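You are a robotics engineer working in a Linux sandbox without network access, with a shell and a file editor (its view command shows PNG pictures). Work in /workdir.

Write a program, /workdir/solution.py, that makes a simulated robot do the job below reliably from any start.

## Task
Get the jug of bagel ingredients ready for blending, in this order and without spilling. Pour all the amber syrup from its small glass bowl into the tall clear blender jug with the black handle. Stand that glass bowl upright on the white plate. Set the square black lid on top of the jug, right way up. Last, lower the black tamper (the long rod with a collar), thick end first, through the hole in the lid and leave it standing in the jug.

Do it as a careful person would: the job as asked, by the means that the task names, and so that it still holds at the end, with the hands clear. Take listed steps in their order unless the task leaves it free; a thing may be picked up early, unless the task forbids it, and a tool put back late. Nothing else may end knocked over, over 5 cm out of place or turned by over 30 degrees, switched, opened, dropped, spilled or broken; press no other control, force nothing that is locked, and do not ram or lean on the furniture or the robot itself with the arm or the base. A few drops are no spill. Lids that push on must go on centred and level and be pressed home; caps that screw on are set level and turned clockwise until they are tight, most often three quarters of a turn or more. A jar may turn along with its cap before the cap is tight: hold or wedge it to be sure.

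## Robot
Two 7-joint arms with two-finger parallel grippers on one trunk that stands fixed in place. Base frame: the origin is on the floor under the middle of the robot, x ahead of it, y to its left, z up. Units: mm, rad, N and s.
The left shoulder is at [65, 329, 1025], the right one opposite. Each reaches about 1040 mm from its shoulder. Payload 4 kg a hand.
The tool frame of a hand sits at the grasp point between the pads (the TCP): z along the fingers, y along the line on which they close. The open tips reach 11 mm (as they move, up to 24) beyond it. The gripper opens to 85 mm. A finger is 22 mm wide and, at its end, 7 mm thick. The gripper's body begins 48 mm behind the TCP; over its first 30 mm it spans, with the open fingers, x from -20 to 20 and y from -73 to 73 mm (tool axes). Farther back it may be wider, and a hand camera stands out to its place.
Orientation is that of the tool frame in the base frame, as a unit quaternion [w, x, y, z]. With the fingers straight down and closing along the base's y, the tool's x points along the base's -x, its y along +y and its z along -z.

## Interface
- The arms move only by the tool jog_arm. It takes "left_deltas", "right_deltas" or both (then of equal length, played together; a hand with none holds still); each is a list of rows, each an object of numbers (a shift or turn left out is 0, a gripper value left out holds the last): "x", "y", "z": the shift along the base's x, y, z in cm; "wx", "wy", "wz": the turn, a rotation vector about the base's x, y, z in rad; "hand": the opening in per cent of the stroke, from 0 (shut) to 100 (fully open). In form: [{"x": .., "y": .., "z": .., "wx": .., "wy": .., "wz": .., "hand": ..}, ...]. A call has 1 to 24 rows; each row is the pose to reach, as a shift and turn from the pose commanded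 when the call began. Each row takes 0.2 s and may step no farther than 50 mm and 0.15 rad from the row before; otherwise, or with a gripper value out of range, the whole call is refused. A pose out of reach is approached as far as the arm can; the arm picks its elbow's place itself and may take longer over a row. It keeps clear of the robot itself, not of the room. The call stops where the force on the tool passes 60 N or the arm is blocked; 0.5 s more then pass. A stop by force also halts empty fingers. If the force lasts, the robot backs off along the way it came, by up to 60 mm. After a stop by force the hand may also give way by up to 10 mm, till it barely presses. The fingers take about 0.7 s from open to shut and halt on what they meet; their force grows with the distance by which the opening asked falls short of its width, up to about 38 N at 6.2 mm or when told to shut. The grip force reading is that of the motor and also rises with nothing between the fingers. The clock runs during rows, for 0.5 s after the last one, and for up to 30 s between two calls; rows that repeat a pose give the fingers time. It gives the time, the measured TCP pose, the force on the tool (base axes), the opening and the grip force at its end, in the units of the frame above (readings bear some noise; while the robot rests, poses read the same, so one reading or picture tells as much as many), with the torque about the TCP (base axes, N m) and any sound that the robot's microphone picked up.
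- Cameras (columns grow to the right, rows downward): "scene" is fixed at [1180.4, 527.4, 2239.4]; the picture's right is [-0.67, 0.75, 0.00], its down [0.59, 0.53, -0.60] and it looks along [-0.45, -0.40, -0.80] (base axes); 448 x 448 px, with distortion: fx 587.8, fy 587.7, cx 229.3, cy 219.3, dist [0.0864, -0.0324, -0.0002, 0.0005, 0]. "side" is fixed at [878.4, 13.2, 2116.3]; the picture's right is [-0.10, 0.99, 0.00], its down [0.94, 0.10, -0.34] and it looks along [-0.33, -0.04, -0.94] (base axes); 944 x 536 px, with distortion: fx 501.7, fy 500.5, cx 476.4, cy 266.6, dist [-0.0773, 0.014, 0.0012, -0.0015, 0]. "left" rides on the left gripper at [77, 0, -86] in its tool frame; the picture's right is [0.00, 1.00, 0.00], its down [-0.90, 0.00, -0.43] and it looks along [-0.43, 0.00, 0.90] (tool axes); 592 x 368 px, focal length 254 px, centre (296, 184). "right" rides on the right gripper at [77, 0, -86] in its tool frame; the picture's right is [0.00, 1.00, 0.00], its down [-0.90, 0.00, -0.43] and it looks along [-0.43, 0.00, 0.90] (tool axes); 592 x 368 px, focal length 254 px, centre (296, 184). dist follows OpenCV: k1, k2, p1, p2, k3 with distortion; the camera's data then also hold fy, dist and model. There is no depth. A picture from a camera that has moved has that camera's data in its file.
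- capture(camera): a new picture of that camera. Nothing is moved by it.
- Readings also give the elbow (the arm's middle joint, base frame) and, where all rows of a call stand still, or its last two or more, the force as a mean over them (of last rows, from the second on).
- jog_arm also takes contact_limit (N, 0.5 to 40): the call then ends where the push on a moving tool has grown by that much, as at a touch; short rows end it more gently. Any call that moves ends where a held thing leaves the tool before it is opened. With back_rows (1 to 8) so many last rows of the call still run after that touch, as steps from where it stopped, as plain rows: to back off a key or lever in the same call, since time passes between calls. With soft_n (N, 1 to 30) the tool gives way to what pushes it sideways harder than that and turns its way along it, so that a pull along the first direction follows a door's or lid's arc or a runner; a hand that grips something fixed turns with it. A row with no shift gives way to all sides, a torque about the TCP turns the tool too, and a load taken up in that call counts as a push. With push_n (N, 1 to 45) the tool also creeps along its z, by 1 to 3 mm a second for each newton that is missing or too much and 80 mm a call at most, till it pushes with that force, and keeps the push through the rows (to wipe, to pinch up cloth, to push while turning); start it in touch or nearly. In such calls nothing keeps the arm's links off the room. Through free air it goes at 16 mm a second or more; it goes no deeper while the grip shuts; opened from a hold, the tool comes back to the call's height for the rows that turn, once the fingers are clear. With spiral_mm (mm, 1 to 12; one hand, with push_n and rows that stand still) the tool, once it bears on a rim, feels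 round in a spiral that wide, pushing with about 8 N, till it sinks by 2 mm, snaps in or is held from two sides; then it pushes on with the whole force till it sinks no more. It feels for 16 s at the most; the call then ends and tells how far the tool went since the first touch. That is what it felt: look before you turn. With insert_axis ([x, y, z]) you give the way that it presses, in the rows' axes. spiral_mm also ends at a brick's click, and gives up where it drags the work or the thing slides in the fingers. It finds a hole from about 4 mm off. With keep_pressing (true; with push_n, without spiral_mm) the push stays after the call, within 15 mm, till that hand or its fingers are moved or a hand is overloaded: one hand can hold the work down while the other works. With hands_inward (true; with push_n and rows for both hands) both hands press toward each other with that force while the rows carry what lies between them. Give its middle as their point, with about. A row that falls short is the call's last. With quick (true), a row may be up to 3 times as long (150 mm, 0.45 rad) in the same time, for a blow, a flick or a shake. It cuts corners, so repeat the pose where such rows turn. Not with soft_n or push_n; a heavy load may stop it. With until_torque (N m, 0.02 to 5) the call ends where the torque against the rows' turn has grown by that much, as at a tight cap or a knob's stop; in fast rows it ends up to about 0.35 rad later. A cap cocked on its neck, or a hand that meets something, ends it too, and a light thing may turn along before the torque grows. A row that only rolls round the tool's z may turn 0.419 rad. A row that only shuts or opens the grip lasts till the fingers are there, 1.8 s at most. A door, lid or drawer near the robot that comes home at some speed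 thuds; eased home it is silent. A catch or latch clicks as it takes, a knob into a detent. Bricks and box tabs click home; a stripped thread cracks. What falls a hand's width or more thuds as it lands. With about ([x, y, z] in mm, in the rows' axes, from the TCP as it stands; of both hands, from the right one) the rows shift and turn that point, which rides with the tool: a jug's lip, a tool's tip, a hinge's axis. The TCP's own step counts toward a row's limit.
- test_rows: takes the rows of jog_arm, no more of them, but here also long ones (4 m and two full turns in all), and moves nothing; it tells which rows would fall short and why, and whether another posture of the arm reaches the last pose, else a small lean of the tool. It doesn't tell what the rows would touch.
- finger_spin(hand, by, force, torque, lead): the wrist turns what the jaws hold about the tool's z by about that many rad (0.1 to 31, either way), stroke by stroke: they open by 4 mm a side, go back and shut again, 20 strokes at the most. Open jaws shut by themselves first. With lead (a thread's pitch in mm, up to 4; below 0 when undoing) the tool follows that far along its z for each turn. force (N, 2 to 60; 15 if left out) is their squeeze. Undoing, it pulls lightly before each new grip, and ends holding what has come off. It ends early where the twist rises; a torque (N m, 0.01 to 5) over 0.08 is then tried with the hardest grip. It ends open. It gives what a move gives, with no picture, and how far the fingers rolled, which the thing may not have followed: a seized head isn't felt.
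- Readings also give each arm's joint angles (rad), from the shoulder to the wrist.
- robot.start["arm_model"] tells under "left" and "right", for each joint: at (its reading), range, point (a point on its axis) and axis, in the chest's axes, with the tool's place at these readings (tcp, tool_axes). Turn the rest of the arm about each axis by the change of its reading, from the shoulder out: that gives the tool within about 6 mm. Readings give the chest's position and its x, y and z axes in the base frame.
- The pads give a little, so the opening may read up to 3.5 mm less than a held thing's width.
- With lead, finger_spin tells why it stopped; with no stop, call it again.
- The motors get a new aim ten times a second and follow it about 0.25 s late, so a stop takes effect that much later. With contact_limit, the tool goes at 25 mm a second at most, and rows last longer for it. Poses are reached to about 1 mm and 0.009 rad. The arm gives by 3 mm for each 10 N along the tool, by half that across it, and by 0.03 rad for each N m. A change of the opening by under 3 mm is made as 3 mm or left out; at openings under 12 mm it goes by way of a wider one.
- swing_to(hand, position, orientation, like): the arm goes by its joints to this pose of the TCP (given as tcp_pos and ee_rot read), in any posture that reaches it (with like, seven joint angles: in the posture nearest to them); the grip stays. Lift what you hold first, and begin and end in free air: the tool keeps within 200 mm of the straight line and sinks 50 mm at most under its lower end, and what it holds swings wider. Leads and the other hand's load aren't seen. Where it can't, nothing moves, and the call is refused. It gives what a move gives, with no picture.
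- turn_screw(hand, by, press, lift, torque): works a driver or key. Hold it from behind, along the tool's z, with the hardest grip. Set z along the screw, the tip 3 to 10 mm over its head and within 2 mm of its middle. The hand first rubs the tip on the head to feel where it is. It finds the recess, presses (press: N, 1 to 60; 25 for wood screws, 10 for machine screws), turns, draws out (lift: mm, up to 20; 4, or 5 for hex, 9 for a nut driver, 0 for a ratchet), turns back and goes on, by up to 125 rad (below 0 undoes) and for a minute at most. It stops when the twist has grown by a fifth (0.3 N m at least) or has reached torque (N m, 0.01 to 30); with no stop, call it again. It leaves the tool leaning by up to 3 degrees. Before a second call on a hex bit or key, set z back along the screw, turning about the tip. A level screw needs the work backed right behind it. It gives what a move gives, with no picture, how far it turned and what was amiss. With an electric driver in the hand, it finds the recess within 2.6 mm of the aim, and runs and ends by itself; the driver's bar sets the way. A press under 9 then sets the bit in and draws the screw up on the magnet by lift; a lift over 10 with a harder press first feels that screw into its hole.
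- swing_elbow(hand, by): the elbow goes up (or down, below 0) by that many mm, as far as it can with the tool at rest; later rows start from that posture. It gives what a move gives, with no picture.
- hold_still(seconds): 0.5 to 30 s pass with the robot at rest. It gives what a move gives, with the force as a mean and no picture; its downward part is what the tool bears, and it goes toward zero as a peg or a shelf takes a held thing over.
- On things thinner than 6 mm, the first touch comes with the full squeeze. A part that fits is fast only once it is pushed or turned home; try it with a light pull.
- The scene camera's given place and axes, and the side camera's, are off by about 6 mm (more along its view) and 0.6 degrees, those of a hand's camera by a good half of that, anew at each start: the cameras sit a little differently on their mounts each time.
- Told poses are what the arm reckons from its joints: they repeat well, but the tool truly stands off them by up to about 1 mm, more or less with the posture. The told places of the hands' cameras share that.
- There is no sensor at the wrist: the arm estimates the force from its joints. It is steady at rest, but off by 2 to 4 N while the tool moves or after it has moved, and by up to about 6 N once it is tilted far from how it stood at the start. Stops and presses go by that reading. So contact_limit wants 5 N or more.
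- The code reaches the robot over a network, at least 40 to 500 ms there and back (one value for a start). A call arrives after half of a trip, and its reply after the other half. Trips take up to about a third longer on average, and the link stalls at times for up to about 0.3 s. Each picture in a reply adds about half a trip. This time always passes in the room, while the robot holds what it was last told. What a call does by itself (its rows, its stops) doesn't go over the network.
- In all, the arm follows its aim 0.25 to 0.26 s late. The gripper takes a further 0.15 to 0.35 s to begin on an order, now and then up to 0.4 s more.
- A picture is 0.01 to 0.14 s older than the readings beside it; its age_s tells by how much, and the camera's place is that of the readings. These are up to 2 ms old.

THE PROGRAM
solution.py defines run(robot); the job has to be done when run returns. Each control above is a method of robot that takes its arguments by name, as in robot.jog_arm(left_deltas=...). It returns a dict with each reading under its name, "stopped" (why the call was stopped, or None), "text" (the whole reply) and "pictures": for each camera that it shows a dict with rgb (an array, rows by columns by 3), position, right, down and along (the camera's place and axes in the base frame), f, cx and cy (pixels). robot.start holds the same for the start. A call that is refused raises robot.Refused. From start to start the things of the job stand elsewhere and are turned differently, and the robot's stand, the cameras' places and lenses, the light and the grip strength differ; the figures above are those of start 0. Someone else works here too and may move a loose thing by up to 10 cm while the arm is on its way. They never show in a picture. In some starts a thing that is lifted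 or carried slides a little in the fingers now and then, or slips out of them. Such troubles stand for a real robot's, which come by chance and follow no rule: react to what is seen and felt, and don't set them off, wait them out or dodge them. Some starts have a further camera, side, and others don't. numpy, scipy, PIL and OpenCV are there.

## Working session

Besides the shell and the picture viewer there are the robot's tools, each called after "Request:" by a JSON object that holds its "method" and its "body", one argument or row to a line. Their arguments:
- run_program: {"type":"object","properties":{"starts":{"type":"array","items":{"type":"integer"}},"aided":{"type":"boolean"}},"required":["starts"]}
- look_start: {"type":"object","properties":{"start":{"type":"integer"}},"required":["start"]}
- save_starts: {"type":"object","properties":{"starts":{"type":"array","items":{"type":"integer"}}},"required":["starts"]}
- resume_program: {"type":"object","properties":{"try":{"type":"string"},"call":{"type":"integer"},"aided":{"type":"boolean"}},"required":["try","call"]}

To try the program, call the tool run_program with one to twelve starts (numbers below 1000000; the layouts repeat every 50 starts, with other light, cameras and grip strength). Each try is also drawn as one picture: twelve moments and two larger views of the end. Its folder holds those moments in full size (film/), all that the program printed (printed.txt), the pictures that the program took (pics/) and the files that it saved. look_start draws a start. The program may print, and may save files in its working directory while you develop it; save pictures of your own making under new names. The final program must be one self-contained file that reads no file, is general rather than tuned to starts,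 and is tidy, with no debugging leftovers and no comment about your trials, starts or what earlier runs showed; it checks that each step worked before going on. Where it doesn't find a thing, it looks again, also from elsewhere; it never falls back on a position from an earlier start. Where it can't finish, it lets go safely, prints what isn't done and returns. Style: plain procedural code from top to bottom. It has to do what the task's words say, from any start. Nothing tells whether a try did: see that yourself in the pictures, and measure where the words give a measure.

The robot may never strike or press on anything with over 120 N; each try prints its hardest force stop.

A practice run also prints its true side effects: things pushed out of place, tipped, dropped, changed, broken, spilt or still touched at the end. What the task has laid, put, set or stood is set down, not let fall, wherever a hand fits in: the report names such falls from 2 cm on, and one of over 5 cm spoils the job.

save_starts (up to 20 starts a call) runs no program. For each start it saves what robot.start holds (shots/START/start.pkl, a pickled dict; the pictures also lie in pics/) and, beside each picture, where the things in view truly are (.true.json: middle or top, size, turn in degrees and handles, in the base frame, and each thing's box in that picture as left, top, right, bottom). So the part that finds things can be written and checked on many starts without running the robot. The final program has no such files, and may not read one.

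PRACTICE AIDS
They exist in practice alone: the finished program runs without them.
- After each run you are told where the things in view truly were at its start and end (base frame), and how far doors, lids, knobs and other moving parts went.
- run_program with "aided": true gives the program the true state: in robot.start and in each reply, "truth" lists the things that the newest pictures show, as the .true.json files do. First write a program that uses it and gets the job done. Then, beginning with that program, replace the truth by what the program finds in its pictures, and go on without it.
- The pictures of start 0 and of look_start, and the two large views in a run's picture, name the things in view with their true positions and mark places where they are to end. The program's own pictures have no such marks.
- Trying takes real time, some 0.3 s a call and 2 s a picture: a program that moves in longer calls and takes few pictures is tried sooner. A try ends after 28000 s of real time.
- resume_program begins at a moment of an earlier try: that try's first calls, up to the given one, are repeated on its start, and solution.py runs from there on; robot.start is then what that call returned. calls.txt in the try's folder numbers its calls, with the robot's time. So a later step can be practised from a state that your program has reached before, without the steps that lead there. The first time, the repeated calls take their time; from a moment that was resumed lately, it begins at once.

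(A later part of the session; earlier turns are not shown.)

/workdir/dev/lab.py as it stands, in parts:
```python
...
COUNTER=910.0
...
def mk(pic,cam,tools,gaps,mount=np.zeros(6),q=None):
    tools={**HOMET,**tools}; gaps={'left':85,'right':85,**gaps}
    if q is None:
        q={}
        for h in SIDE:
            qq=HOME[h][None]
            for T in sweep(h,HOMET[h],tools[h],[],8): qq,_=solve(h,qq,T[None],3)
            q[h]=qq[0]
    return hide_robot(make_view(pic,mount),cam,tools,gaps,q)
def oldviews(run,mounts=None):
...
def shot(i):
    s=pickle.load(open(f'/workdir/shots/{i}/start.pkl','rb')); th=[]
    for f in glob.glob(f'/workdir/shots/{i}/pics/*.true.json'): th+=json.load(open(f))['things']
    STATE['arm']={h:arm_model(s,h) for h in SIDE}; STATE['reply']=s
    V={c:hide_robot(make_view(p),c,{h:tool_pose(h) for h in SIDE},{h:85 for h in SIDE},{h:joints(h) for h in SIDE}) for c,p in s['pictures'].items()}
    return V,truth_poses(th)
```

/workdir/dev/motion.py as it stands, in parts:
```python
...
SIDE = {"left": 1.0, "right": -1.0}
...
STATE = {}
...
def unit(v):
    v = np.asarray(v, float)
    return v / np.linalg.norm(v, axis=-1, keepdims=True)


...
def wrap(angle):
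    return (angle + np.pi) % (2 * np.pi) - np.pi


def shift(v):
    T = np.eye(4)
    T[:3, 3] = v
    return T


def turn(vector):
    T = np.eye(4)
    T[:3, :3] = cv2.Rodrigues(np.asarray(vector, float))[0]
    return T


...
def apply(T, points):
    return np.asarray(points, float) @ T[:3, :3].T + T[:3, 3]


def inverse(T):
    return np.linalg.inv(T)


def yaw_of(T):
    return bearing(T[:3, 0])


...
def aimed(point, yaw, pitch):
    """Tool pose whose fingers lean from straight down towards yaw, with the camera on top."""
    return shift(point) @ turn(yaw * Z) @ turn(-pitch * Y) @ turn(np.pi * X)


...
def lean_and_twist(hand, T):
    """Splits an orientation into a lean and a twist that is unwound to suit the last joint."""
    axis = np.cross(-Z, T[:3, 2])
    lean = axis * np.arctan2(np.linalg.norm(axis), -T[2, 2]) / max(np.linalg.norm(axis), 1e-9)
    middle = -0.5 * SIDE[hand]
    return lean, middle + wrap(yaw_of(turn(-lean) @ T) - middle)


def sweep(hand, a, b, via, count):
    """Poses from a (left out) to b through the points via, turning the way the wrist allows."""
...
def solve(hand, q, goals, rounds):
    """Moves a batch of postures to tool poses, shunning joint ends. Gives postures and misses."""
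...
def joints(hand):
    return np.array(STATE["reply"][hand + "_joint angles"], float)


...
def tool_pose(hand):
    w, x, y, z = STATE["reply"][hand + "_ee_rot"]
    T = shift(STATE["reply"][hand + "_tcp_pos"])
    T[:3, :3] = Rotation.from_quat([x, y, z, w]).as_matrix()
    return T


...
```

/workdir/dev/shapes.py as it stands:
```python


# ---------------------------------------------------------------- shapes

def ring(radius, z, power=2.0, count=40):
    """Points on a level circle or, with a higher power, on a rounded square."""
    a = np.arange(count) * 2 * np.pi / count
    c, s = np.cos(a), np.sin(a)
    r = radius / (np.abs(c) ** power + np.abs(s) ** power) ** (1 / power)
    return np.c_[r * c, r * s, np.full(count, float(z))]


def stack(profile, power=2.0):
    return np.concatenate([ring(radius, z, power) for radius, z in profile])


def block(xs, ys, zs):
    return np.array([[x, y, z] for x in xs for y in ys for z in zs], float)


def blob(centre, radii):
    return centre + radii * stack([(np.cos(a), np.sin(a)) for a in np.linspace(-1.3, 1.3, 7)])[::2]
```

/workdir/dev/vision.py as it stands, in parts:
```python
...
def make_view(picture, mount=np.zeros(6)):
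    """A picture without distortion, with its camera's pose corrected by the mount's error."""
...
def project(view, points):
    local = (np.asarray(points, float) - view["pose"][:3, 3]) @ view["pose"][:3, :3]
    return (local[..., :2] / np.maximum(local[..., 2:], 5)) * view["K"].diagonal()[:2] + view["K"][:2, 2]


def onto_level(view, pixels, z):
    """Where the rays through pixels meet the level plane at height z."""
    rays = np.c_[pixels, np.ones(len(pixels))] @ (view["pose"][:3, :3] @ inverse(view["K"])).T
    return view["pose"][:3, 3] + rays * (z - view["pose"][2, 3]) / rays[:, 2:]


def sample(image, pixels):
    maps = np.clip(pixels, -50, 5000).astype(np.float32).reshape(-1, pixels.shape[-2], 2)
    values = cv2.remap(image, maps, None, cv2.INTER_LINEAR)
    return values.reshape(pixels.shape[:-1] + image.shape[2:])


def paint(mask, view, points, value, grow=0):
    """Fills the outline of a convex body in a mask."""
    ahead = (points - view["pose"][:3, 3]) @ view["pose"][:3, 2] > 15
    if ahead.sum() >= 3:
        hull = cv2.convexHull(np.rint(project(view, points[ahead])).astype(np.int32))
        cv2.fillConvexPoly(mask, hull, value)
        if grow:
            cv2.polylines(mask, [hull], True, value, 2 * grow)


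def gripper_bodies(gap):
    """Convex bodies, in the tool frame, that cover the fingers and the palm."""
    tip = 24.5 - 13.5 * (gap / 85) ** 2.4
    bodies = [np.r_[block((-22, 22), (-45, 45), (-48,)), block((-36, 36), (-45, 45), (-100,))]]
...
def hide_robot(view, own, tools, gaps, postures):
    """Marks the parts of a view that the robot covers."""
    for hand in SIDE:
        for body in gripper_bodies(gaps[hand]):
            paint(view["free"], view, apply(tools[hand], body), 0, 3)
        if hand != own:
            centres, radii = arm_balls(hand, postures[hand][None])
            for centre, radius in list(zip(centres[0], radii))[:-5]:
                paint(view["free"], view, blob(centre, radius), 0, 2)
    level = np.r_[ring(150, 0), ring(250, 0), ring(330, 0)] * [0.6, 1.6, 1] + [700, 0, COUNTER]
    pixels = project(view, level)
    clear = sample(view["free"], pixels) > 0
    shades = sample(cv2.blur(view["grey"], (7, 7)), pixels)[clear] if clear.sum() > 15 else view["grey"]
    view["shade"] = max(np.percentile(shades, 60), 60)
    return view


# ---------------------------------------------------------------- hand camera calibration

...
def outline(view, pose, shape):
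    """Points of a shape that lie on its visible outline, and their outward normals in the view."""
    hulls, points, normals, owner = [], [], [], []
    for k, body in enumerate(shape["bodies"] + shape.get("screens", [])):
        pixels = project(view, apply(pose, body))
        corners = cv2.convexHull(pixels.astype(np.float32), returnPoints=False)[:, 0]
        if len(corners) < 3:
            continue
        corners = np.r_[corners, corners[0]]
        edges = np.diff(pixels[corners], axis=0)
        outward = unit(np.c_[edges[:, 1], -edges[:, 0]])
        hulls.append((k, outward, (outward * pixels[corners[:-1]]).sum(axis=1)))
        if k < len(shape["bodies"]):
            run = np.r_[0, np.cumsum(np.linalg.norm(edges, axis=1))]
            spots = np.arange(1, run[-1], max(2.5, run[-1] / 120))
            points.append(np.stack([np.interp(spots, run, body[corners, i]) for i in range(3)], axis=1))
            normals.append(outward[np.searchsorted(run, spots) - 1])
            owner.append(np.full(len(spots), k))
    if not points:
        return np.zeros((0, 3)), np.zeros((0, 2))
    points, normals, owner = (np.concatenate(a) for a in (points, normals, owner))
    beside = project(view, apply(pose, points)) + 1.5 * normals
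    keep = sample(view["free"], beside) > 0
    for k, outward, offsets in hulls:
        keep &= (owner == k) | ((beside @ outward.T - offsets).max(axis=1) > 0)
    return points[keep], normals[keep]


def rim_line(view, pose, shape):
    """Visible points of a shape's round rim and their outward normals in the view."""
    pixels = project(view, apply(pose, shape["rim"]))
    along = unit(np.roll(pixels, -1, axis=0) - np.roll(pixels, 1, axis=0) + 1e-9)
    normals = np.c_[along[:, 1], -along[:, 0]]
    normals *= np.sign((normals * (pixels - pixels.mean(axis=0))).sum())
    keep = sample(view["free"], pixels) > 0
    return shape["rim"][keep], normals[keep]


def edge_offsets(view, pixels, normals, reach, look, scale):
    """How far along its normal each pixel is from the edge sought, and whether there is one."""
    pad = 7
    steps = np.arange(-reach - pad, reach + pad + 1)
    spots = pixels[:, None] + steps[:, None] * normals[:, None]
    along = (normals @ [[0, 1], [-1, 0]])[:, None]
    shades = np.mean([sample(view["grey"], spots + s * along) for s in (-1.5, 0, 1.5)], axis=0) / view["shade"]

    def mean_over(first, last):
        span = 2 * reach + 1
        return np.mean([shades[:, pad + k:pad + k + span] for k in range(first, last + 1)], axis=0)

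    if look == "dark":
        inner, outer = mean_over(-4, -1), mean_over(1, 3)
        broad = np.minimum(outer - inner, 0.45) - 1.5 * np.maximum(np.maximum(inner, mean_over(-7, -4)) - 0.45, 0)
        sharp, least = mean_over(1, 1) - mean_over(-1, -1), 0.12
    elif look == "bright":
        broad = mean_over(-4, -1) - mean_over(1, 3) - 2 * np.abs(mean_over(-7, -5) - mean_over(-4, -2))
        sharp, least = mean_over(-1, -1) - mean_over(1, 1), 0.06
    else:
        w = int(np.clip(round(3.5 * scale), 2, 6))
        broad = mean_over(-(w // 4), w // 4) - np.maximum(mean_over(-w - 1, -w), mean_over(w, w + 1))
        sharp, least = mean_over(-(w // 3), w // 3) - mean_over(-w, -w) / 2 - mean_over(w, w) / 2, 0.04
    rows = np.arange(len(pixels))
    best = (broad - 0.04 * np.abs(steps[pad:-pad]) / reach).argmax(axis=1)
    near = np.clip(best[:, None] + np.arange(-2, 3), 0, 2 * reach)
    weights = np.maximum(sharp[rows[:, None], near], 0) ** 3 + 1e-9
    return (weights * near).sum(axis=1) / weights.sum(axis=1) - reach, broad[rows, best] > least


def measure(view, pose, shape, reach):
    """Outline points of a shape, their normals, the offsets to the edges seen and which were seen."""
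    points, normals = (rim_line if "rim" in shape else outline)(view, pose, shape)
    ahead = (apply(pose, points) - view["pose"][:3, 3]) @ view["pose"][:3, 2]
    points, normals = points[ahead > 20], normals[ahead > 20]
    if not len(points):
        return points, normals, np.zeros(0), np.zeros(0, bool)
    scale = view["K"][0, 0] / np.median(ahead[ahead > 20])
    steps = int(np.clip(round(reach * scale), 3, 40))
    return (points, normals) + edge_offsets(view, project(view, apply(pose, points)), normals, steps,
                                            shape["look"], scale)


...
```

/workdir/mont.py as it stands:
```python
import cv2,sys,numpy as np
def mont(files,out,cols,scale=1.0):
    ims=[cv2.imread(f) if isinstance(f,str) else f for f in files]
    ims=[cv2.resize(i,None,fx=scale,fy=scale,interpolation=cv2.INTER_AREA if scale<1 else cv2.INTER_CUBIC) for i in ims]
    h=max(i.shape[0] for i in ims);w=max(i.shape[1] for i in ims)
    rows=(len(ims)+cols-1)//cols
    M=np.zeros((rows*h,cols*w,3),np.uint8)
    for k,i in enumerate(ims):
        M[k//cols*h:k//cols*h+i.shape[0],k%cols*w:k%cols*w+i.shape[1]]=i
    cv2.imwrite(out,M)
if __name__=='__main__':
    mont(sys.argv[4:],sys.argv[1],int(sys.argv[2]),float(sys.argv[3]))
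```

View /workdir/v/a.png

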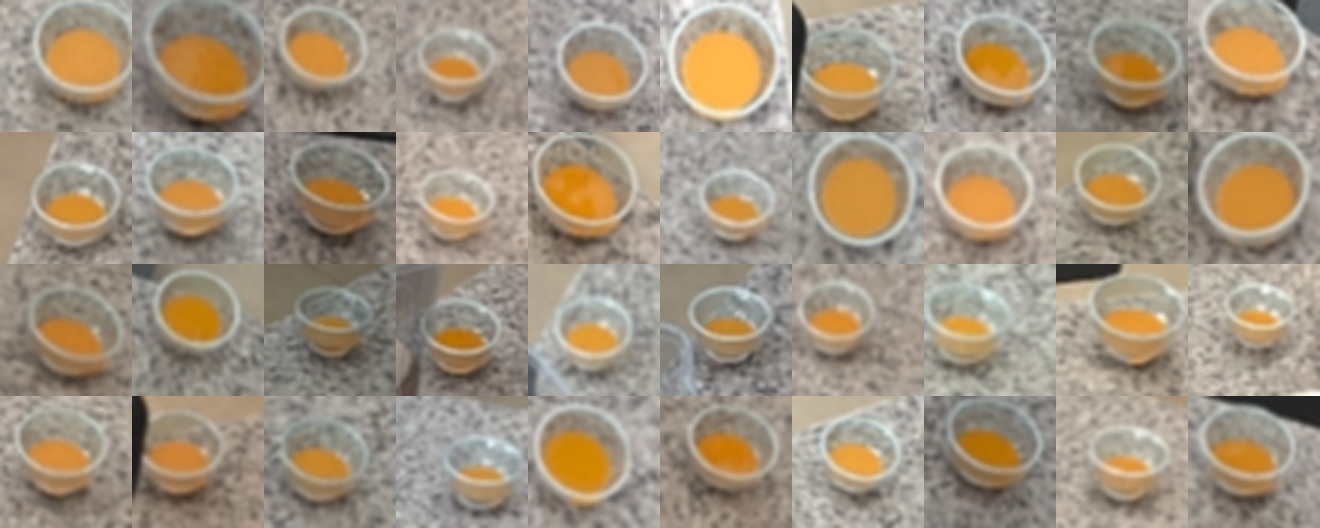

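```bash
cd /workdir && cat > /tmp/c.py <<'EOF'
exec(open('/workdir/dev/lab.py').read())
ims=[]
for i in range(0,40,5):
    V,W=shot(i); 
    for c in ('scene','side'):
        v=V[c]; rgb=cv2.GaussianBlur(v['rgb'].astype(np.float32),(0,0),0.8)
        level = np.r_[ring(100,0),ring(150, 0), ring(250, 0)] * [0.6, 1.6, 1] + [700, 0, COUNTER]
        tint=np.median(sample(cv2.blur(rgb,(7,7)),project(v,level)),axis=0)
        n=rgb/tint; sat=n[...,0]-n[...,2]; hue=(n[...,1]-n[...,2])/np.maximum(sat,0.05)
        k,lab,st,cen=cv2.connectedComponentsWithStats((sat>0.55).astype(np.uint8))
        o='%d %s'%(i,c)
        for j in range(1,k):
            if st[j,4]>25:
                m=lab==j; o+=' | %s a%d s%.2f h%.2f r%.2f'%((onto_level(v,cen[j:j+1],926)[0,:2]-W['plate'][:2,3]).astype(int),st[j,4],np.median(sat[m]),np.median(hue[m]),np.median(n[m][:,0]))
        print(o)
        if c=='side' and i in (0,5): 
            x,y=np.meshgrid(np.arange(300,1300,2.0),np.arange(-800,800,2.0),indexing='ij')
            ims.append(sample(v['rgb'],project(v,np.stack([x,y,x*0+915],-1)))[...,::-1])
mont(ims,'v/a.png',2)
EOF
python /tmp/c.py
```

```text
0 scene | [ 150 -431] a451 s0.71 h0.49 r1.25 | [-229   -3] a334 s0.87 h0.57 r1.34 | [ 133 -144] a262 s0.62 h0.42 r1.09
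0 side | [-211  -11] a474 s0.94 h0.58 r1.34 | [ 146 -155] a381 s0.65 h0.43 r1.10 | [ 190 -406] a665 s0.64 h0.46 r1.06
5 scene | [ 150 -142] a152 s0.62 h0.42 r1.06 | [-290  199] a506 s0.85 h0.61 r1.24
5 side | [-298  192] a422 s1.01 h0.62 r1.25 | [ 186 -415] a623 s0.62 h0.46 r1.04 | [ 145 -156] a350 s0.63 h0.43 r1.09
10 scene | [-289  111] a139 s0.95 h0.60 r1.34 | [ 150 -175] a191 s0.62 h0.42 r1.07 | [ 203 -355] a493 s0.80 h0.49 r1.41
10 side | [ 190 -417] a575 s0.61 h0.46 r1.02 | [ 497 -426] a7947 s0.64 h-0.05 r1.00 | [ 139 -145] a386 s0.63 h0.42 r1.05 | [-306  116] a725 s1.24 h0.65 r1.30 | [ 736 -377] a833 s0.79 h0.04 r1.07
15 scene | [-189  111] a83 s0.84 h0.58 r1.29 | [ 160 -158] a127 s0.61 h0.43 r1.09 | [ 198 -361] a491 s0.79 h0.52 r1.50 | [ 402 -303] a1140 s0.67 h-0.07 r1.16
15 side | [-192  114] a566 s0.90 h0.58 r1.28 | [ 198 -402] a624 s0.61 h0.47 r1.03 | [ 151 -148] a332 s0.61 h0.43 r1.04 | [ 392 -455] a37 s0.56 h-0.07 r1.16
20 scene | [-124  225] a165 s0.93 h0.56 r1.33 | [ 159 -404] a716 s0.84 h0.55 r1.79 | [ 164 -151] a284 s0.62 h0.40 r1.06
20 side | [-131  222] a204 s0.92 h0.59 r1.31 | [ 137 -159] a134 s0.58 h0.42 r1.03 | [ 492 -362] a6841 s0.63 h-0.07 r0.99 | [ 201 -369] a478 s0.66 h0.46 r1.08 | [ 741 -361] a487 s0.67 h0.04 r1.03
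25 scene | [-310  182] a66 s0.83 h0.60 r1.29 | [ 154 -125] a91 s0.64 h0.42 r1.08 | [ 158 -336] a170 s0.63 h0.59 r1.61 | [ 365 -342] a457 s0.64 h-0.08 r1.20
25 side | [-314  172] a549 s0.95 h0.58 r1.32 | [ 190 -403] a623 s0.60 h0.46 r1.01 | [ 137 -149] a375 s0.63 h0.42 r1.06
30 scene | [-246  -17] a129 s0.87 h0.57 r1.34 | [ 150 -155] a365 s0.64 h0.41 r1.10 | [ 133 -393] a345 s0.86 h0.48 r1.44
30 side | [ 496 -438] a9572 s0.69 h-0.06 r1.08 | [ 202 -424] a649 s0.58 h0.46 r0.95 | [ 133 -157] a487 s0.64 h0.43 r1.10 | [-237  -22] a923 s0.99 h0.61 r1.35
35 scene | [-241  169] a188 s1.05 h0.63 r1.27 | [ 144 -146] a301 s0.64 h0.41 r1.09 | [ 157 -398] a649 s0.85 h0.48 r1.42 | [192  27] a26 s0.59 h0.52 r0.91
35 side | [-224  150] a499 s0.96 h0.59 r1.27 | [ 140 -170] a349 s0.62 h0.41 r1.07 | [ 496 -402] a9773 s0.69 h-0.06 r1.05 | [ 211 -402] a719 s0.64 h0.44 r1.00
```

View /workdir/v/a.png

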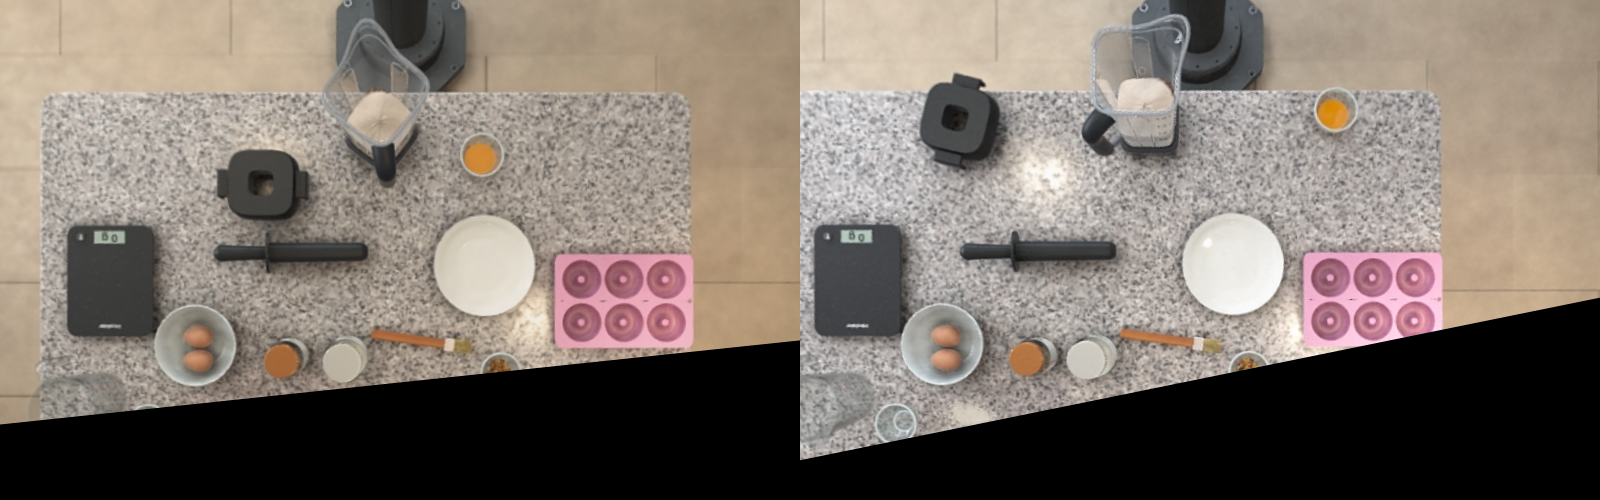

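```bash
cd /workdir && cat >> dev/shapes.py <<'EOF'


COUNTER = 910.0
JUG_HEIGHT, LID_HEIGHT, LID_PLUG, BOWL_HEIGHT, BOWL_RADIUS, COLLAR_AT = 289.0, 64.0, 22.0, 50.0, 42.0, 191.0
GRIP_KNOTS = [blob([r, 0, z], radius) for r, z, radius in
              ((83.4, 238.6, 19.2), (108.6, 228.7, 16.4), (111.9, 208.2, 14.5), (106.2, 126, 14.8), (99.2, 100, 12))]

# Each thing in its own frame: the convex bodies whose outline is sought, the screens that hide parts
# of it, its look, its pose when it rests on the worktop and the turns in which that pose differs.
SHAPES = {
    "jug": {"bodies": [apply(turn(np.pi / 4 * Z), stack([(57.6, 0), (57.5, 28), (50.3, 41)], 6.2))]
            + [np.r_[a, b] for a, b in zip(GRIP_KNOTS, GRIP_KNOTS[1:])],
            "screens": [apply(turn(np.pi / 4 * Z), stack([(53, 44), (60, 140), (62, 200)], 4.5))],
            "look": "dark", "pivot": [0, 0, 0], "rest": np.eye(4), "yaws": np.radians(np.arange(0, 360, 10))},
    "lid": {"bodies": [stack([(66.9, 25), (64.2, 59), (60.9, 64)], 4.1), stack([(56.9, 0), (57.4, 25)], 3.9)]
            + [block((s * a, s * 85.5), (-26.5, 26.5), (z, 54)) for s in (1, -1) for a, z in ((60, 48), (79.6, 24))],
            "look": "dark", "pivot": [0, 0, 50], "rest": np.eye(4), "yaws": np.radians(np.arange(0, 180, 15))},
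    "tamper": {"bodies": [stack([(7.9, 0), (14.2, 6), (17.4, 15), (19.6, COLLAR_AT)]),
                          stack([(39.6, COLLAR_AT), (39.6, 195.6)]), stack([(12.7, 195.6), (14.6, 260)]),
                          stack([(14.6, 260), (16.3, 279.4), (13.5, 290), (8.4, 295)])],
               "look": "dark", "pivot": [0, 0, 190], "yaws": np.radians(np.arange(0, 360, 10)),
               "rest": shift(34 * Z) @ turn((np.pi / 2 - 0.124) * Y) @ shift(-147.5 * Z)},
    "plate": {"bodies": [stack([(99, 19)])], "look": "white", "pivot": [0, 0, 0], "rest": np.eye(4), "yaws": [0]},
    "bowl": {"bodies": [stack([(22, 4), (30, 16)])], "rim": ring(40.5, 49, count=72),
             "look": "amber", "pivot": [0, 0, 47], "rest": np.eye(4), "yaws": [0]},
}
EOF
python - <<'EOF'
import re
s=open('/workdir/dev/vision.py').read()
old=s[s.index("    level = np.r_[ring(150, 0)"):s.index("# ---------------------------------------------------------------- hand camera calibration")]
new='''    return view


def add_colours(view):
    """Adds maps of how dark, white and amber each pixel is, as compared with the worktop."""
    x, y = np.meshgrid(np.arange(540, 900, 20), np.arange(-500, 500, 20))
    pixels = project(view, np.stack([x, y, np.full_like(x, COUNTER)], axis=-1))
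    clear = sample(view["free"], pixels) > 0
    smooth = cv2.medianBlur(view["rgb"], 3).astype(np.float32)
    colours = sample(cv2.blur(smooth, (7, 7)), pixels)[clear] if clear.sum() > 30 else smooth[view["free"] > 0]
    lit = colours[colours.mean(axis=1) >= 0.6 * np.percentile(colours.mean(axis=1), 80)]
    tint = np.maximum(np.median(lit, axis=0), 60)
    red, green, blue = np.moveaxis(smooth / tint, 2, 0)
    grey, hue = (red + green + blue) / 3, (green - blue) / np.maximum(red - blue, 0.05)
    view["shade"] = tint.mean()
    view["dark"] = np.clip((0.8 - grey) / 0.25, 0, 1)
    view["white"] = np.clip((np.minimum(red, blue) - 1.1) / 0.15, 0, 1)
    view["amber"] = np.clip((red - blue - 0.25) / 0.3, 0, 1) * np.clip(2 - np.abs(hue - 0.61) / 0.08, 0, 1)
    return view


'''
s=s.replace(old,new)
s=s.replace('''        hulls.append((k, outward, (outward * pixels[corners[:-1]]).sum(axis=1)))
''','''        hulls.append((k, outward, (outward * pixels[corners[:-1]]).sum(axis=1)))
''')
s=s.replace('''    keep = sample(view["free"], beside) > 0
    for k, outward, offsets in hulls:
        keep &= (owner == k) | ((beside @ outward.T - offsets).max(axis=1) > 0)
    return points[keep], normals[keep]
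''','''    in_front = points[:, :2] @ unit(apply(inverse(pose), view["pose"][:3, 3])[:2]) > 50
    keep = np.ones(len(points), bool)
    for k, outward, offsets in hulls:
        spared = in_front if k >= len(shape["bodies"]) else owner == k
        keep &= spared | ((beside @ outward.T - offsets).max(axis=1) > 0)
    return points[keep], normals[keep]
''')
s=s.replace('''    """Visible points of a shape's round rim and their outward normals in the view."""''','''    """Points of a shape's round rim and their outward normals in the view."""''')
s=s.replace('''    keep = sample(view["free"], pixels) > 0
    return shape["rim"][keep], normals[keep]
''','''    return shape["rim"], normals
''')
s=s.replace('''    points, normals = points[ahead > 20], normals[ahead > 20]
    if not len(points):
        return points, normals, np.zeros(0), np.zeros(0, bool)
    scale = view["K"][0, 0] / np.median(ahead[ahead > 20])
    steps = int(np.clip(round(reach * scale), 3, 40))
    return (points, normals) + edge_offsets(view, project(view, apply(pose, points)), normals, steps,
                                            shape["look"], scale)
''','''    pixels = project(view, apply(pose, points))
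    keep = (ahead > 20) & (sample(view["free"], pixels + 1.5 * normals) > 0) if len(points) else ahead > 20
    if not keep.any():
        return points[keep], normals[keep], np.zeros(0), np.zeros(0, bool)
    scale = view["K"][0, 0] / np.median(ahead[keep])
    steps = int(np.clip(round(reach * scale), 3, 40))
    return (points[keep], normals[keep],
            *edge_offsets(view, pixels[keep], normals[keep], steps, shape["look"], scale))
''')
s=s.replace('elif look == "bright":','elif look == "white":').replace("- 0.45, 0)\n        sharp","- 0.55, 0)\n        sharp")
s+='''

# ---------------------------------------------------------------- searching the worktop

def search(views, shape, low, high, height=COUNTER, count=4):
    """The likeliest poses, with their scores, of a shape that rests between two corners (x, y)."""
    cell, step = 150, 7.5
    offsets = block(*[np.arange(step / 2 - cell / 2, cell / 2, step)] * 2, [0])
    cells = block(*[np.arange(a + cell / 2, b + cell / 2, cell) for a, b in zip(low, high)], [height])
    size = np.abs(np.concatenate([apply(shape["rest"], body) for body in shape["bodies"]])).max(axis=0)
    found = []
    for centre in cells:
        space = centre + block(*[np.linspace(-1, 1, 15) * (cell / 2 + 30)] * 2, [min(size[2], 25)])
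        seeing = [view for view in views if sample(view["free"], project(view, space)).any()]
        if not any(np.sum(sample(view[shape["look"]], project(view, space)) > 0.5) > 2 for view in seeing):
            continue
        for yaw in shape["yaws"]:
            pose = shift(centre) @ turn(yaw * Z) @ shape["rest"]
            total, weight = np.zeros((2, len(offsets)))
            for view in seeing:
                points, normals = outline(view, pose, shape)
                depth = (centre - view["pose"][:3, 3]) @ view["pose"][:3, 2]
                if len(points) < 5 or depth < 60:
                    continue
                pick = np.linspace(0, len(points) - 1, 48).astype(int)
                pixels = project(view, apply(pose, points[pick]) + offsets[:, None])
                across = normals[pick] * max(2, 8 * view["K"][0, 0] / depth)
                free = sample(view["free"], pixels)
                inner, outer = (sample(view[shape["look"]], pixels + s * across) for s in (-1, 1))
                total += (free * inner * (1 - 0.8 * outer)).mean(axis=1)
                weight += free.mean(axis=1)
            score = total / (weight + 0.3)
            found.append((score.max(), shift(offsets[score.argmax()]) @ pose))
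    best = []
    for score, pose in sorted(found, key=lambda entry: -entry[0]):
        if len(best) < count and all(np.abs(apply(pose, size) - apply(other, size)).max() > 45 for _, other in best):
            best.append((score, pose))
    return best
'''
open('/workdir/dev/vision.py','w').write(s)
s=open('/workdir/dev/lab.py').read()
s=s.replace("return hide_robot(make_view(pic,mount),cam,tools,gaps,q)","return add_colours(hide_robot(make_view(pic,mount),cam,tools,gaps,q))")
s=s.replace("V={c:hide_robot(make_view(p),c,{h:tool_pose(h) for h in SIDE},{h:85 for h in SIDE},{h:joints(h) for h in SIDE}) for","V={c:add_colours(hide_robot(make_view(p),c,{h:tool_pose(h) for h in SIDE},{h:85 for h in SIDE},{h:joints(h) for h in SIDE})) for")
s+='''
def perr(n,T,W):
    d=(T[:3,3]-W[n][:3,3])
    if n=='tamper': a=np.arccos(min(1,T[:3,2]@W[n][:3,2])); d=apply(T,[0,0,147.5])-apply(W[n],[0,0,147.5])
    elif n=='lid': a=wrap(2*(yaw_of(T)-yaw_of(W[n])))/2
    elif n=='jug': a=wrap(yaw_of(T)-yaw_of(W[n]))
    else: a=0
    return np.linalg.norm(d),abs(np.degrees(a))
'''
open('/workdir/dev/lab.py','w').write(s)
EOF
cat > dev/ts.py <<'EOF'
exec(open('/workdir/dev/lab.py').read())
import time
cams=sys.argv[1].split(',')
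for i in range(int(sys.argv[2]),40,int(sys.argv[3])):
    V,W=shot(i); o='%2d'%i
    for n in SHAPES:
        t=time.time(); B=search([V[c] for c in cams],SHAPES[n],(380,-675),(980,675)); t=time.time()-t
        E=[perr(n,T,W) for s,T in B]; good=[k for k,e in enumerate(E) if e[0]<30 and e[1]<25]
        bad=[B[k][0] for k,e in enumerate(E) if e[0]>45]
        o+=' | %s %s %.2f/%.2f %2.0f %2.0f t%.0f'%(n[:3],good[0] if good else 'XX',B[good[0]][0] if good else 0,bad[0] if bad else 0,*(E[good[0]] if good else E[0] if E else (0,0)),t)
    print(o,flush=True)
EOF
export OMP_NUM_THREADS=1 OPENBLAS_NUM_THREADS=1; (python dev/ts.py scene 0 2 > /tmp/o1 2>&1 & python dev/ts.py scene 1 2 > /tmp/o2 2>&1; wait); cat /tmp/o1 /tmp/o2
```

```text
 0 | jug 0 0.65/0.56 14  2 t2 | lid 0 0.54/0.46 17  1 t1 | tam 0 0.52/0.50 18  0 t2 | pla 0 0.72/0.33 20  0 t0 | bow 0 0.74/0.00 18  0 t0
 2 | jug 1 0.59/0.63 17  5 t3 | lid 0 0.51/0.44 22  2 t1 | tam 0 0.50/0.47 22  0 t2 | pla 0 0.70/0.32 14  0 t0 | bow 0 0.72/0.00 22  0 t0
 4 | jug 0 0.70/0.55 13  5 t3 | lid 1 0.48/0.48  8  7 t1 | tam 0 0.57/0.49  6  0 t2 | pla 0 0.71/0.32  5  0 t0 | bow 0 0.70/0.00  6  0 t0
 6 | jug 0 0.64/0.48 23  3 t3 | lid 1 0.54/0.39 28 11 t1 | tam 0 0.52/0.45 18  0 t3 | pla 0 0.77/0.28 18  0 t0 | bow 0 0.60/0.32 13  0 t0
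 8 | jug XX 0.00/0.45 17 73 t3 | lid 0 0.52/0.00 15  8 t1 | tam 0 0.51/0.45  5  0 t2 | pla 0 0.76/0.29  9  0 t0 | bow 0 0.56/0.00  9  0 t0
10 | jug 3 0.45/0.52 22 13 t2 | lid 0 0.54/0.42 16  5 t1 | tam 0 0.71/0.41 12  0 t2 | pla 0 0.74/0.39 11  0 t0 | bow 0 0.58/0.50  8  0 t0
12 | jug 0 0.60/0.46 14  4 t3 | lid XX 0.00/0.49 13 69 t1 | tam 0 0.58/0.50  8  0 t2 | pla 0 0.75/0.38 11  0 t0 | bow 0 0.59/0.41 11  0 t0
14 | jug 0 0.61/0.48 11  3 t2 | lid 0 0.52/0.41 27 10 t1 | tam 0 0.58/0.49  6  0 t2 | pla 0 0.72/0.41 14  0 t0 | bow 0 0.71/0.42 14  0 t0
16 | jug 0 0.49/0.44  2  1 t2 | lid 0 0.52/0.50  3  3 t1 | tam 0 0.64/0.45  3  0 t2 | pla 0 0.75/0.39  6  0 t0 | bow 0 0.77/0.18  1  0 t0
18 | jug 0 0.64/0.52 12  5 t2 | lid 0 0.57/0.41  7  3 t1 | tam 0 0.54/0.46  2  0 t2 | pla 0 0.72/0.33  5  0 t0 | bow 0 0.58/0.00 22  0 t0
20 | jug 3 0.46/0.48 23  2 t2 | lid 0 0.54/0.45 17  1 t1 | tam 0 0.52/0.42 15  0 t2 | pla 0 0.77/0.41 11  0 t0 | bow 0 0.60/0.48  5  0 t0
22 | jug 0 0.59/0.48 14  2 t2 | lid 2 0.48/0.46 14 14 t1 | tam 0 0.54/0.47 12  0 t2 | pla 0 0.77/0.38  7  0 t0 | bow 0 0.53/0.00  8  0 t0
24 | jug 1 0.60/0.51 20  7 t2 | lid 0 0.67/0.44  6  2 t1 | tam 0 0.68/0.40  7  0 t2 | pla 0 0.73/0.35 10  0 t0 | bow 0 0.62/0.00  6  0 t0
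26 | jug 0 0.64/0.51 19  2 t2 | lid 0 0.66/0.41 12  0 t1 | tam 0 0.66/0.47 19  0 t2 | pla 0 0.74/0.32 22  0 t0 | bow 0 0.56/0.00 27  0 t0
28 | jug 0 0.48/0.47 14  2 t3 | lid 0 0.51/0.42 13  4 t1 | tam 0 0.54/0.43 16  0 t2 | pla 0 0.76/0.28 15  0 t0 | bow 0 0.52/0.36 19  0 t0
30 | jug 0 0.56/0.50  8  5 t3 | lid 0 0.55/0.46 12  4 t1 | tam 0 0.50/0.50 10  0 t3 | pla 0 0.77/0.27  7  0 t0 | bow 0 0.62/0.00 15  0 t0
32 | jug 0 0.56/0.55 19  2 t3 | lid 0 0.53/0.00 18  2 t1 | tam 0 0.51/0.49 10  0 t2 | pla 0 0.72/0.32  6  0 t0 | bow 0 0.56/0.00  6  0 t0
34 | jug 1 0.47/0.49 16  3 t2 | lid 0 0.54/0.48 14  4 t1 | tam 0 0.59/0.49 15  0 t2 | pla 0 0.73/0.33 14  0 t0 | bow 0 0.75/0.42 16  0 t0
36 | jug 0 0.61/0.56 10  3 t2 | lid 0 0.53/0.45  6  9 t1 | tam 0 0.53/0.44  1  0 t2 | pla 0 0.73/0.32  4  0 t0 | bow 0 0.67/0.00 12  0 t0
38 | jug 0 0.67/0.60 18  3 t2 | lid 0 0.59/0.00 21  4 t1 | tam 0 0.57/0.41 14  0 t2 | pla 0 0.76/0.33  7  0 t0 | bow 0 0.41/0.18  8  0 t0
 1 | jug 2 0.46/0.53 12  2 t2 | lid 3 0.49/0.00 20  8 t1 | tam 0 0.61/0.50 17  0 t2 | pla 0 0.72/0.46  7  0 t0 | bow 0 0.65/0.00  7  0 t0
 3 | jug 0 0.64/0.49 14  2 t2 | lid 0 0.67/0.00 10  2 t1 | tam 0 0.74/0.53  7  0 t2 | pla 0 0.76/0.32  4  0 t0 | bow 0 0.39/0.00  5  0 t0
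 5 | jug 0 0.59/0.43 16  4 t3 | lid 3 0.46/0.54  9  1 t1 | tam 0 0.67/0.46  7  0 t2 | pla 0 0.57/0.29 11  0 t0 | bow 0 0.77/0.03  9  0 t0
 7 | jug 2 0.44/0.47  9  0 t3 | lid 0 0.56/0.00  4  1 t1 | tam 0 0.56/0.44 11  0 t2 | pla 0 0.71/0.29  2  0 t0 | bow 0 0.74/0.39  9  0 t0
 9 | jug 0 0.60/0.46 11  5 t3 | lid 0 0.57/0.00 15  3 t1 | tam 0 0.56/0.47  7  0 t2 | pla 0 0.73/0.44 10  0 t0 | bow 0 0.67/0.00 18  0 t0
11 | jug 1 0.46/0.47 22  9 t3 | lid 0 0.48/0.47 19  5 t1 | tam 0 0.54/0.47  4  0 t3 | pla 0 0.75/0.34  4  0 t0 | bow 0 0.55/0.45  6  0 t0
13 | jug 0 0.66/0.52 24  0 t3 | lid 0 0.56/0.40 13  3 t1 | tam 0 0.52/0.49 14  0 t2 | pla 0 0.76/0.37 17  0 t0 | bow 0 0.47/0.00 19  0 t0
15 | jug XX 0.00/0.47 615 110 t2 | lid 0 0.54/0.00 22  7 t1 | tam 0 0.58/0.49 20  0 t2 | pla 0 0.73/0.35 16  0 t0 | bow 1 0.54/0.63 15  0 t0
17 | jug 0 0.67/0.49 16  3 t2 | lid 0 0.55/0.00 10  4 t1 | tam 0 0.58/0.49  9  0 t2 | pla 0 0.75/0.38 10  0 t0 | bow 0 0.71/0.20  9  0 t0
19 | jug 0 0.61/0.43  7  3 t2 | lid XX 0.00/0.54 372 35 t1 | tam 0 0.60/0.44  1  0 t2 | pla 0 0.76/0.38  4  0 t0 | bow 0 0.77/0.00  6  0 t0
21 | jug 1 0.58/0.60  9  2 t2 | lid 0 0.51/0.00 11  1 t1 | tam 0 0.58/0.47  8  0 t2 | pla 0 0.76/0.27 11  0 t0 | bow 0 0.77/0.00 17  0 t0
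23 | jug XX 0.00/0.51 258 146 t2 | lid 0 0.49/0.00 26  0 t1 | tam 0 0.54/0.48  9  0 t2 | pla 0 0.77/0.32 17  0 t0 | bow 0 0.48/0.11 16  0 t0
25 | jug 2 0.44/0.56 15  4 t2 | lid 0 0.61/0.38 12  5 t1 | tam 0 0.59/0.47  4  0 t2 | pla 0 0.76/0.34  9  0 t0 | bow 0 0.48/0.30  7  0 t0
27 | jug 0 0.64/0.46 18  2 t2 | lid 0 0.57/0.00 20  4 t1 | tam 0 0.56/0.45 16  0 t2 | pla 0 0.76/0.35 25  0 t0 | bow 0 0.46/0.00 26  0 t0
29 | jug 0 0.67/0.56 10  0 t2 | lid 0 0.57/0.42 10  4 t1 | tam 0 0.69/0.46 10  0 t2 | pla 0 0.77/0.31 22  0 t0 | bow 0 0.43/0.00 24  0 t0
31 | jug 0 0.60/0.58 13  1 t3 | lid 1 0.48/0.00 22  6 t1 | tam 0 0.50/0.48 13  0 t2 | pla 0 0.73/0.28 23  0 t0 | bow 0 0.58/0.00 21  0 t0
33 | jug 0 0.70/0.54 23  1 t2 | lid 0 0.62/0.49 20  1 t1 | tam 0 0.64/0.43 20  0 t2 | pla 0 0.76/0.32 21  0 t0 | bow 0 0.40/0.00 24  0 t0
35 | jug 3 0.48/0.61  3 14 t2 | lid 0 0.51/0.49  5  4 t1 | tam 0 0.55/0.43  7  0 t2 | pla 0 0.75/0.32  7  0 t0 | bow 0 0.70/0.51 15  0 t0
37 | jug 0 0.57/0.48  3  3 t2 | lid 0 0.50/0.00 12  8 t1 | tam 0 0.55/0.46 17  0 t2 | pla 0 0.77/0.35 11  0 t0 | bow 0 0.62/0.57 23  0 t0
39 | jug 1 0.43/0.47 11  5 t3 | lid XX 0.00/0.44 11 69 t1 | tam 0 0.57/0.51 13  0 t2 | pla 0 0.69/0.33 14  0 t0 | bow 0 0.57/0.00 12  0 t0
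```

```bash
cd /workdir && cat > /tmp/c.py <<'EOF'
exec(open('/workdir/dev/lab.py').read())
for i in (0,1,3,6):
    V,W=shot(i)
    for h in SIDE:
        s=SIDE[h]
        if i==0: print(h,STATE['arm'][h]['range'].T)
        q=joints(h)[None]; T=tool_pose(h); print(i,h,q,T[:3,3],lean_and_twist(h,T))
        for p,yaw,pitch in (([430,340,1170],-1.5,0.3),([430,335,1150],0,0.6),([420,300,1270],-0.5,0.7)):
            G=aimed(np.array(p)*[1,s,1],s*yaw,pitch); m=9
            for P in sweep(h,T,G,[],16):
                q,miss=solve(h,q,P[None],4); lo,hi=STATE['arm'][h]['range'].T; m=min(m,np.minimum(q-lo,hi-q).min())
            T=G; print('   ',q,miss,round(m,2))
EOF
python /tmp/c.py; grep -h ">>" runs/009_start1/dbg.txt | head -5
```

```text
left [[-3.05 -2.2  -3.05  0.03 -3.05 -2.04 -3.05]
 [ 3.05  2.2   3.05  2.53  3.05  2.04  3.05]]
0 left [[ 1.76 -0.42  1.26  1.62  0.4   1.65  2.64]] [ 373.6  335.7 1129.7] (array([ 0., -0.,  0.]), np.float64(-3.141592653589793))
    [[ 1.9  -0.3   1.85  1.37 -0.01  1.66  1.47]] [0.] 0.39
    [[ 1.62  0.6   2.51  1.95 -0.83  1.34  0.96]] [0.] 0.43
    [[ 1.83  0.37  2.69  1.61 -0.84  1.64  1.2 ]] [0.] 0.37
right [[-3.05 -2.2  -3.05  0.03 -3.05 -2.04 -3.05]
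 [ 3.05  2.2   3.05  2.53  3.05  2.04  3.05]]
0 right [[-1.23  0.44 -1.77  1.57  0.43  1.66  2.62]] [ 373.7 -335.4 1129.6] (array([ 0., -0.,  0.]), np.float64(3.141592653589793))
    [[-1.09  0.33 -1.19  1.31  0.01  1.66  1.43]] [0.] 0.39
    [[-1.41 -0.51 -0.71  1.91 -0.75  1.19  0.82]] [0.] 0.43
    [[-1.06 -0.29 -0.43  1.58 -0.75  1.5   1.06]] [0.] 0.55
1 left [[-1.86 -0.26 -1.46  1.57 -0.26  1.6  -2.74]] [ 373.9  335.3 1129.6] (array([ 0., -0.,  0.]), np.float64(-3.141592653589793))
    [[-2.72 -0.81 -1.12  1.09 -0.98  2.04 -3.05]] [282.35] 0.0
    [[-2.79 -0.95 -0.64  1.15 -1.2   2.04 -3.05]] [673.91] 0.0
    [[-2.7  -0.61 -0.97  0.8  -1.27  2.04 -3.05]] [665.36] 0.0
1 right [[-1.92 -0.38 -1.33  1.57 -0.38  1.66 -2.58]] [ 373.7 -335.1 1129.4] (array([ 0., -0.,  0.]), np.float64(3.141592653589793))
    [[-2.72 -0.81 -1.12  1.09 -0.98  2.04 -3.05]] [282.38] 0.0
    [[-2.79 -0.95 -0.64  1.15 -1.2   2.04 -3.05]] [673.86] 0.0
    [[-2.7  -0.61 -0.97  0.8  -1.27  2.04 -3.05]] [665.25] 0.0
3 left [[-1.86 -0.26 -1.46  1.57 -0.26  1.6  -2.74]] [ 373.6  335.5 1129.3] (array([ 0., -0.,  0.]), np.float64(-3.141592653589793))
    [[-2.72 -0.81 -1.12  1.09 -0.98  2.04 -3.05]] [282.53] 0.0
    [[-2.79 -0.95 -0.64  1.15 -1.2   2.04 -3.05]] [674.16] 0.0
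    [[-2.7  -0.61 -0.97  0.8  -1.27  2.04 -3.05]] [665.78] 0.0
3 right [[-1.92 -0.39 -1.33  1.57 -0.38  1.66 -2.58]] [ 373.8 -335.7 1129.6] (array([-0., -0.,  0.]), np.float64(3.139592654256459))
    [[-2.72 -0.81 -1.12  1.09 -0.98  2.04 -3.05]] [282.48] 0.0
    [[-2.79 -0.95 -0.64  1.15 -1.2   2.04 -3.05]] [674.18] 0.0
    [[-2.7  -0.61 -0.97  0.8  -1.27  2.04 -3.05]] [665.66] 0.0
6 left [[-1.91 -0.38 -1.34  1.57 -0.37  1.66 -2.59]] [ 374.2  335.2 1129.4] (array([ 0., -0.,  0.]), np.float64(-3.141592653589793))
    [[-2.72 -0.8  -1.12  1.09 -0.98  2.04 -3.05]] [282.69] 0.0
    [[-2.79 -0.95 -0.64  1.15 -1.2   2.04 -3.05]] [673.99] 0.0
    [[-2.7  -0.61 -0.97  0.8  -1.27  2.04 -3.05]] [665.71] 0.0
6 right [[-1.92 -0.38 -1.33  1.57 -0.38  1.66 -2.57]] [ 373.9 -335.3 1129.5] (array([ 0., -0.,  0.]), np.float64(3.141592653589793))
    [[-2.72 -0.81 -1.12  1.09 -0.98  2.04 -3.05]] [282.77] 0.0
    [[-2.79 -0.95 -0.64  1.15 -1.2   2.04 -3.05]] [674.42] 0.0
    [[-2.7  -0.61 -0.97  0.8  -1.27  2.04 -3.05]] [665.77] 0.0
   2.3    >> jog_arm ['left hand out of reach, approached as far as the arm can: row 7 (row 7: joint 6, 7 at its end (1 is at the shoulder); short by 9.0 mm and 0.017 rad)']
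   3.6    >> jog_arm ['left hand out of reach, approached as far as the arm can: row 2 (row 2: joint 6, 7 at its end (1 is at the shoulder); short by 5.0 mm and 0.087 rad)']
   5.0    >> jog_arm ['left hand out of reach, approached as far as the arm can: row 2 (row 2: joint 6, 7 at its end (1 is at the shoulder); short by 2.0 mm and 0.105 rad)']
   6.3    >> jog_arm ['left hand out of reach, approached as far as the arm can: row 2 (row 2: joint 6, 7 at its end (1 is at the shoulder); short by 6.0 mm and 0.105 rad)']
   8.6    >> jog_arm ['right hand out of reach, approached as far as the arm can: row 7 (row 7: joint 6, 7 at its end (1 is at the shoulder); short by 10.0 mm and 0.017 rad)']
```

```bash
cd /workdir && cat > /tmp/c.py <<'EOF'
import pickle,numpy as np
np.set_printoptions(precision=2,suppress=True,linewidth=170)
seen={}
for i in range(40):
    s=pickle.load(open(f'shots/{i}/start.pkl','rb'))
    for h in ('left','right'):
        k=(h,tuple(np.round(np.array(s[h+'_joint angles'])*2)/2))
        seen.setdefault(k,[np.array(s[h+'_joint angles']),s[h+'_elbow'],s['chest position'],s[h+'_tcp_pos'],[]])[4].append(i)
for k,v in sorted(seen.items()): print(k[0],*v)
EOF
python /tmp/c.py; cat runs/009_start5/calls.txt | head -8; grep travel runs/009_start5/dbg.txt
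```

```text
left [-1.86 -0.26 -1.46  1.57 -0.26  1.6  -2.74] [82.2, 218.9, 1430.1] [-0.1, -0.0, 1024.8] [373.9, 335.3, 1129.6] [1, 3, 4, 6, 7, 8, 9, 10, 12, 13, 14, 15, 16, 17, 18, 19, 20, 21, 22, 24, 25, 27, 28, 29, 32, 33, 34, 35, 36, 37, 38, 39]
left [ 1.76 -0.42  1.26  1.62  0.4   1.65  2.64] [102.1, 491.1, 1412.0] [-0.1, -0.0, 1024.9] [373.6, 335.7, 1129.7] [0, 2, 5, 11, 23, 26, 30, 31]
right [-1.92 -0.38 -1.33  1.57 -0.38  1.66 -2.58] [106.0, -173.1, 1413.1] [-0.1, -0.0, 1024.8] [373.7, -335.1, 1129.4] [1, 3, 4, 6, 7, 8, 9, 10, 12, 13, 14, 15, 16, 17, 18, 19, 20, 21, 22, 24, 25, 27, 28, 29, 32, 33, 34, 35, 36, 37, 38, 39]
right [-1.23  0.44 -1.77  1.57  0.43  1.66  2.62] [105.9, -497.8, 1408.0] [-0.1, -0.0, 1024.9] [373.7, -335.4, 1129.6] [0, 2, 5, 11, 23, 26, 30, 31]
1 0.1 s capture
2 2.3 s jog_arm
3 2.5 s capture
4 5.8 s jog_arm
5 6.0 s capture
6 9.3 s jog_arm
7 9.4 s capture
8 11.7 s jog_arm
  23.5 travel left 1 0 1.5 10 15
  26.8 travel right 0 0 1.7 15 15
  29.4 travel left 0 0 1.8 13 15
  32.4 travel left 3 0 2.2 62 65
  91.7 travel left 7 2 7.5 6 65
 107.7 travel left 2 0 0.5 15 15
 110.0 travel left 1 0 2.4 11 15
 113.6 travel right 2 0 1.3 20 20
 116.5 travel right 0 4 9.4 10 20
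 130.9 travel right 0 1 11.0 3 20
 148.4 travel right 1 1 2.7 8 15
 153.2 travel right 8 0 1.6 15 50
 166.8 travel right 0 0 2.3 10 25
 174.1 travel left 1 0 0.4 15 15
 176.1 travel right 1 1 6.9 6 25
```

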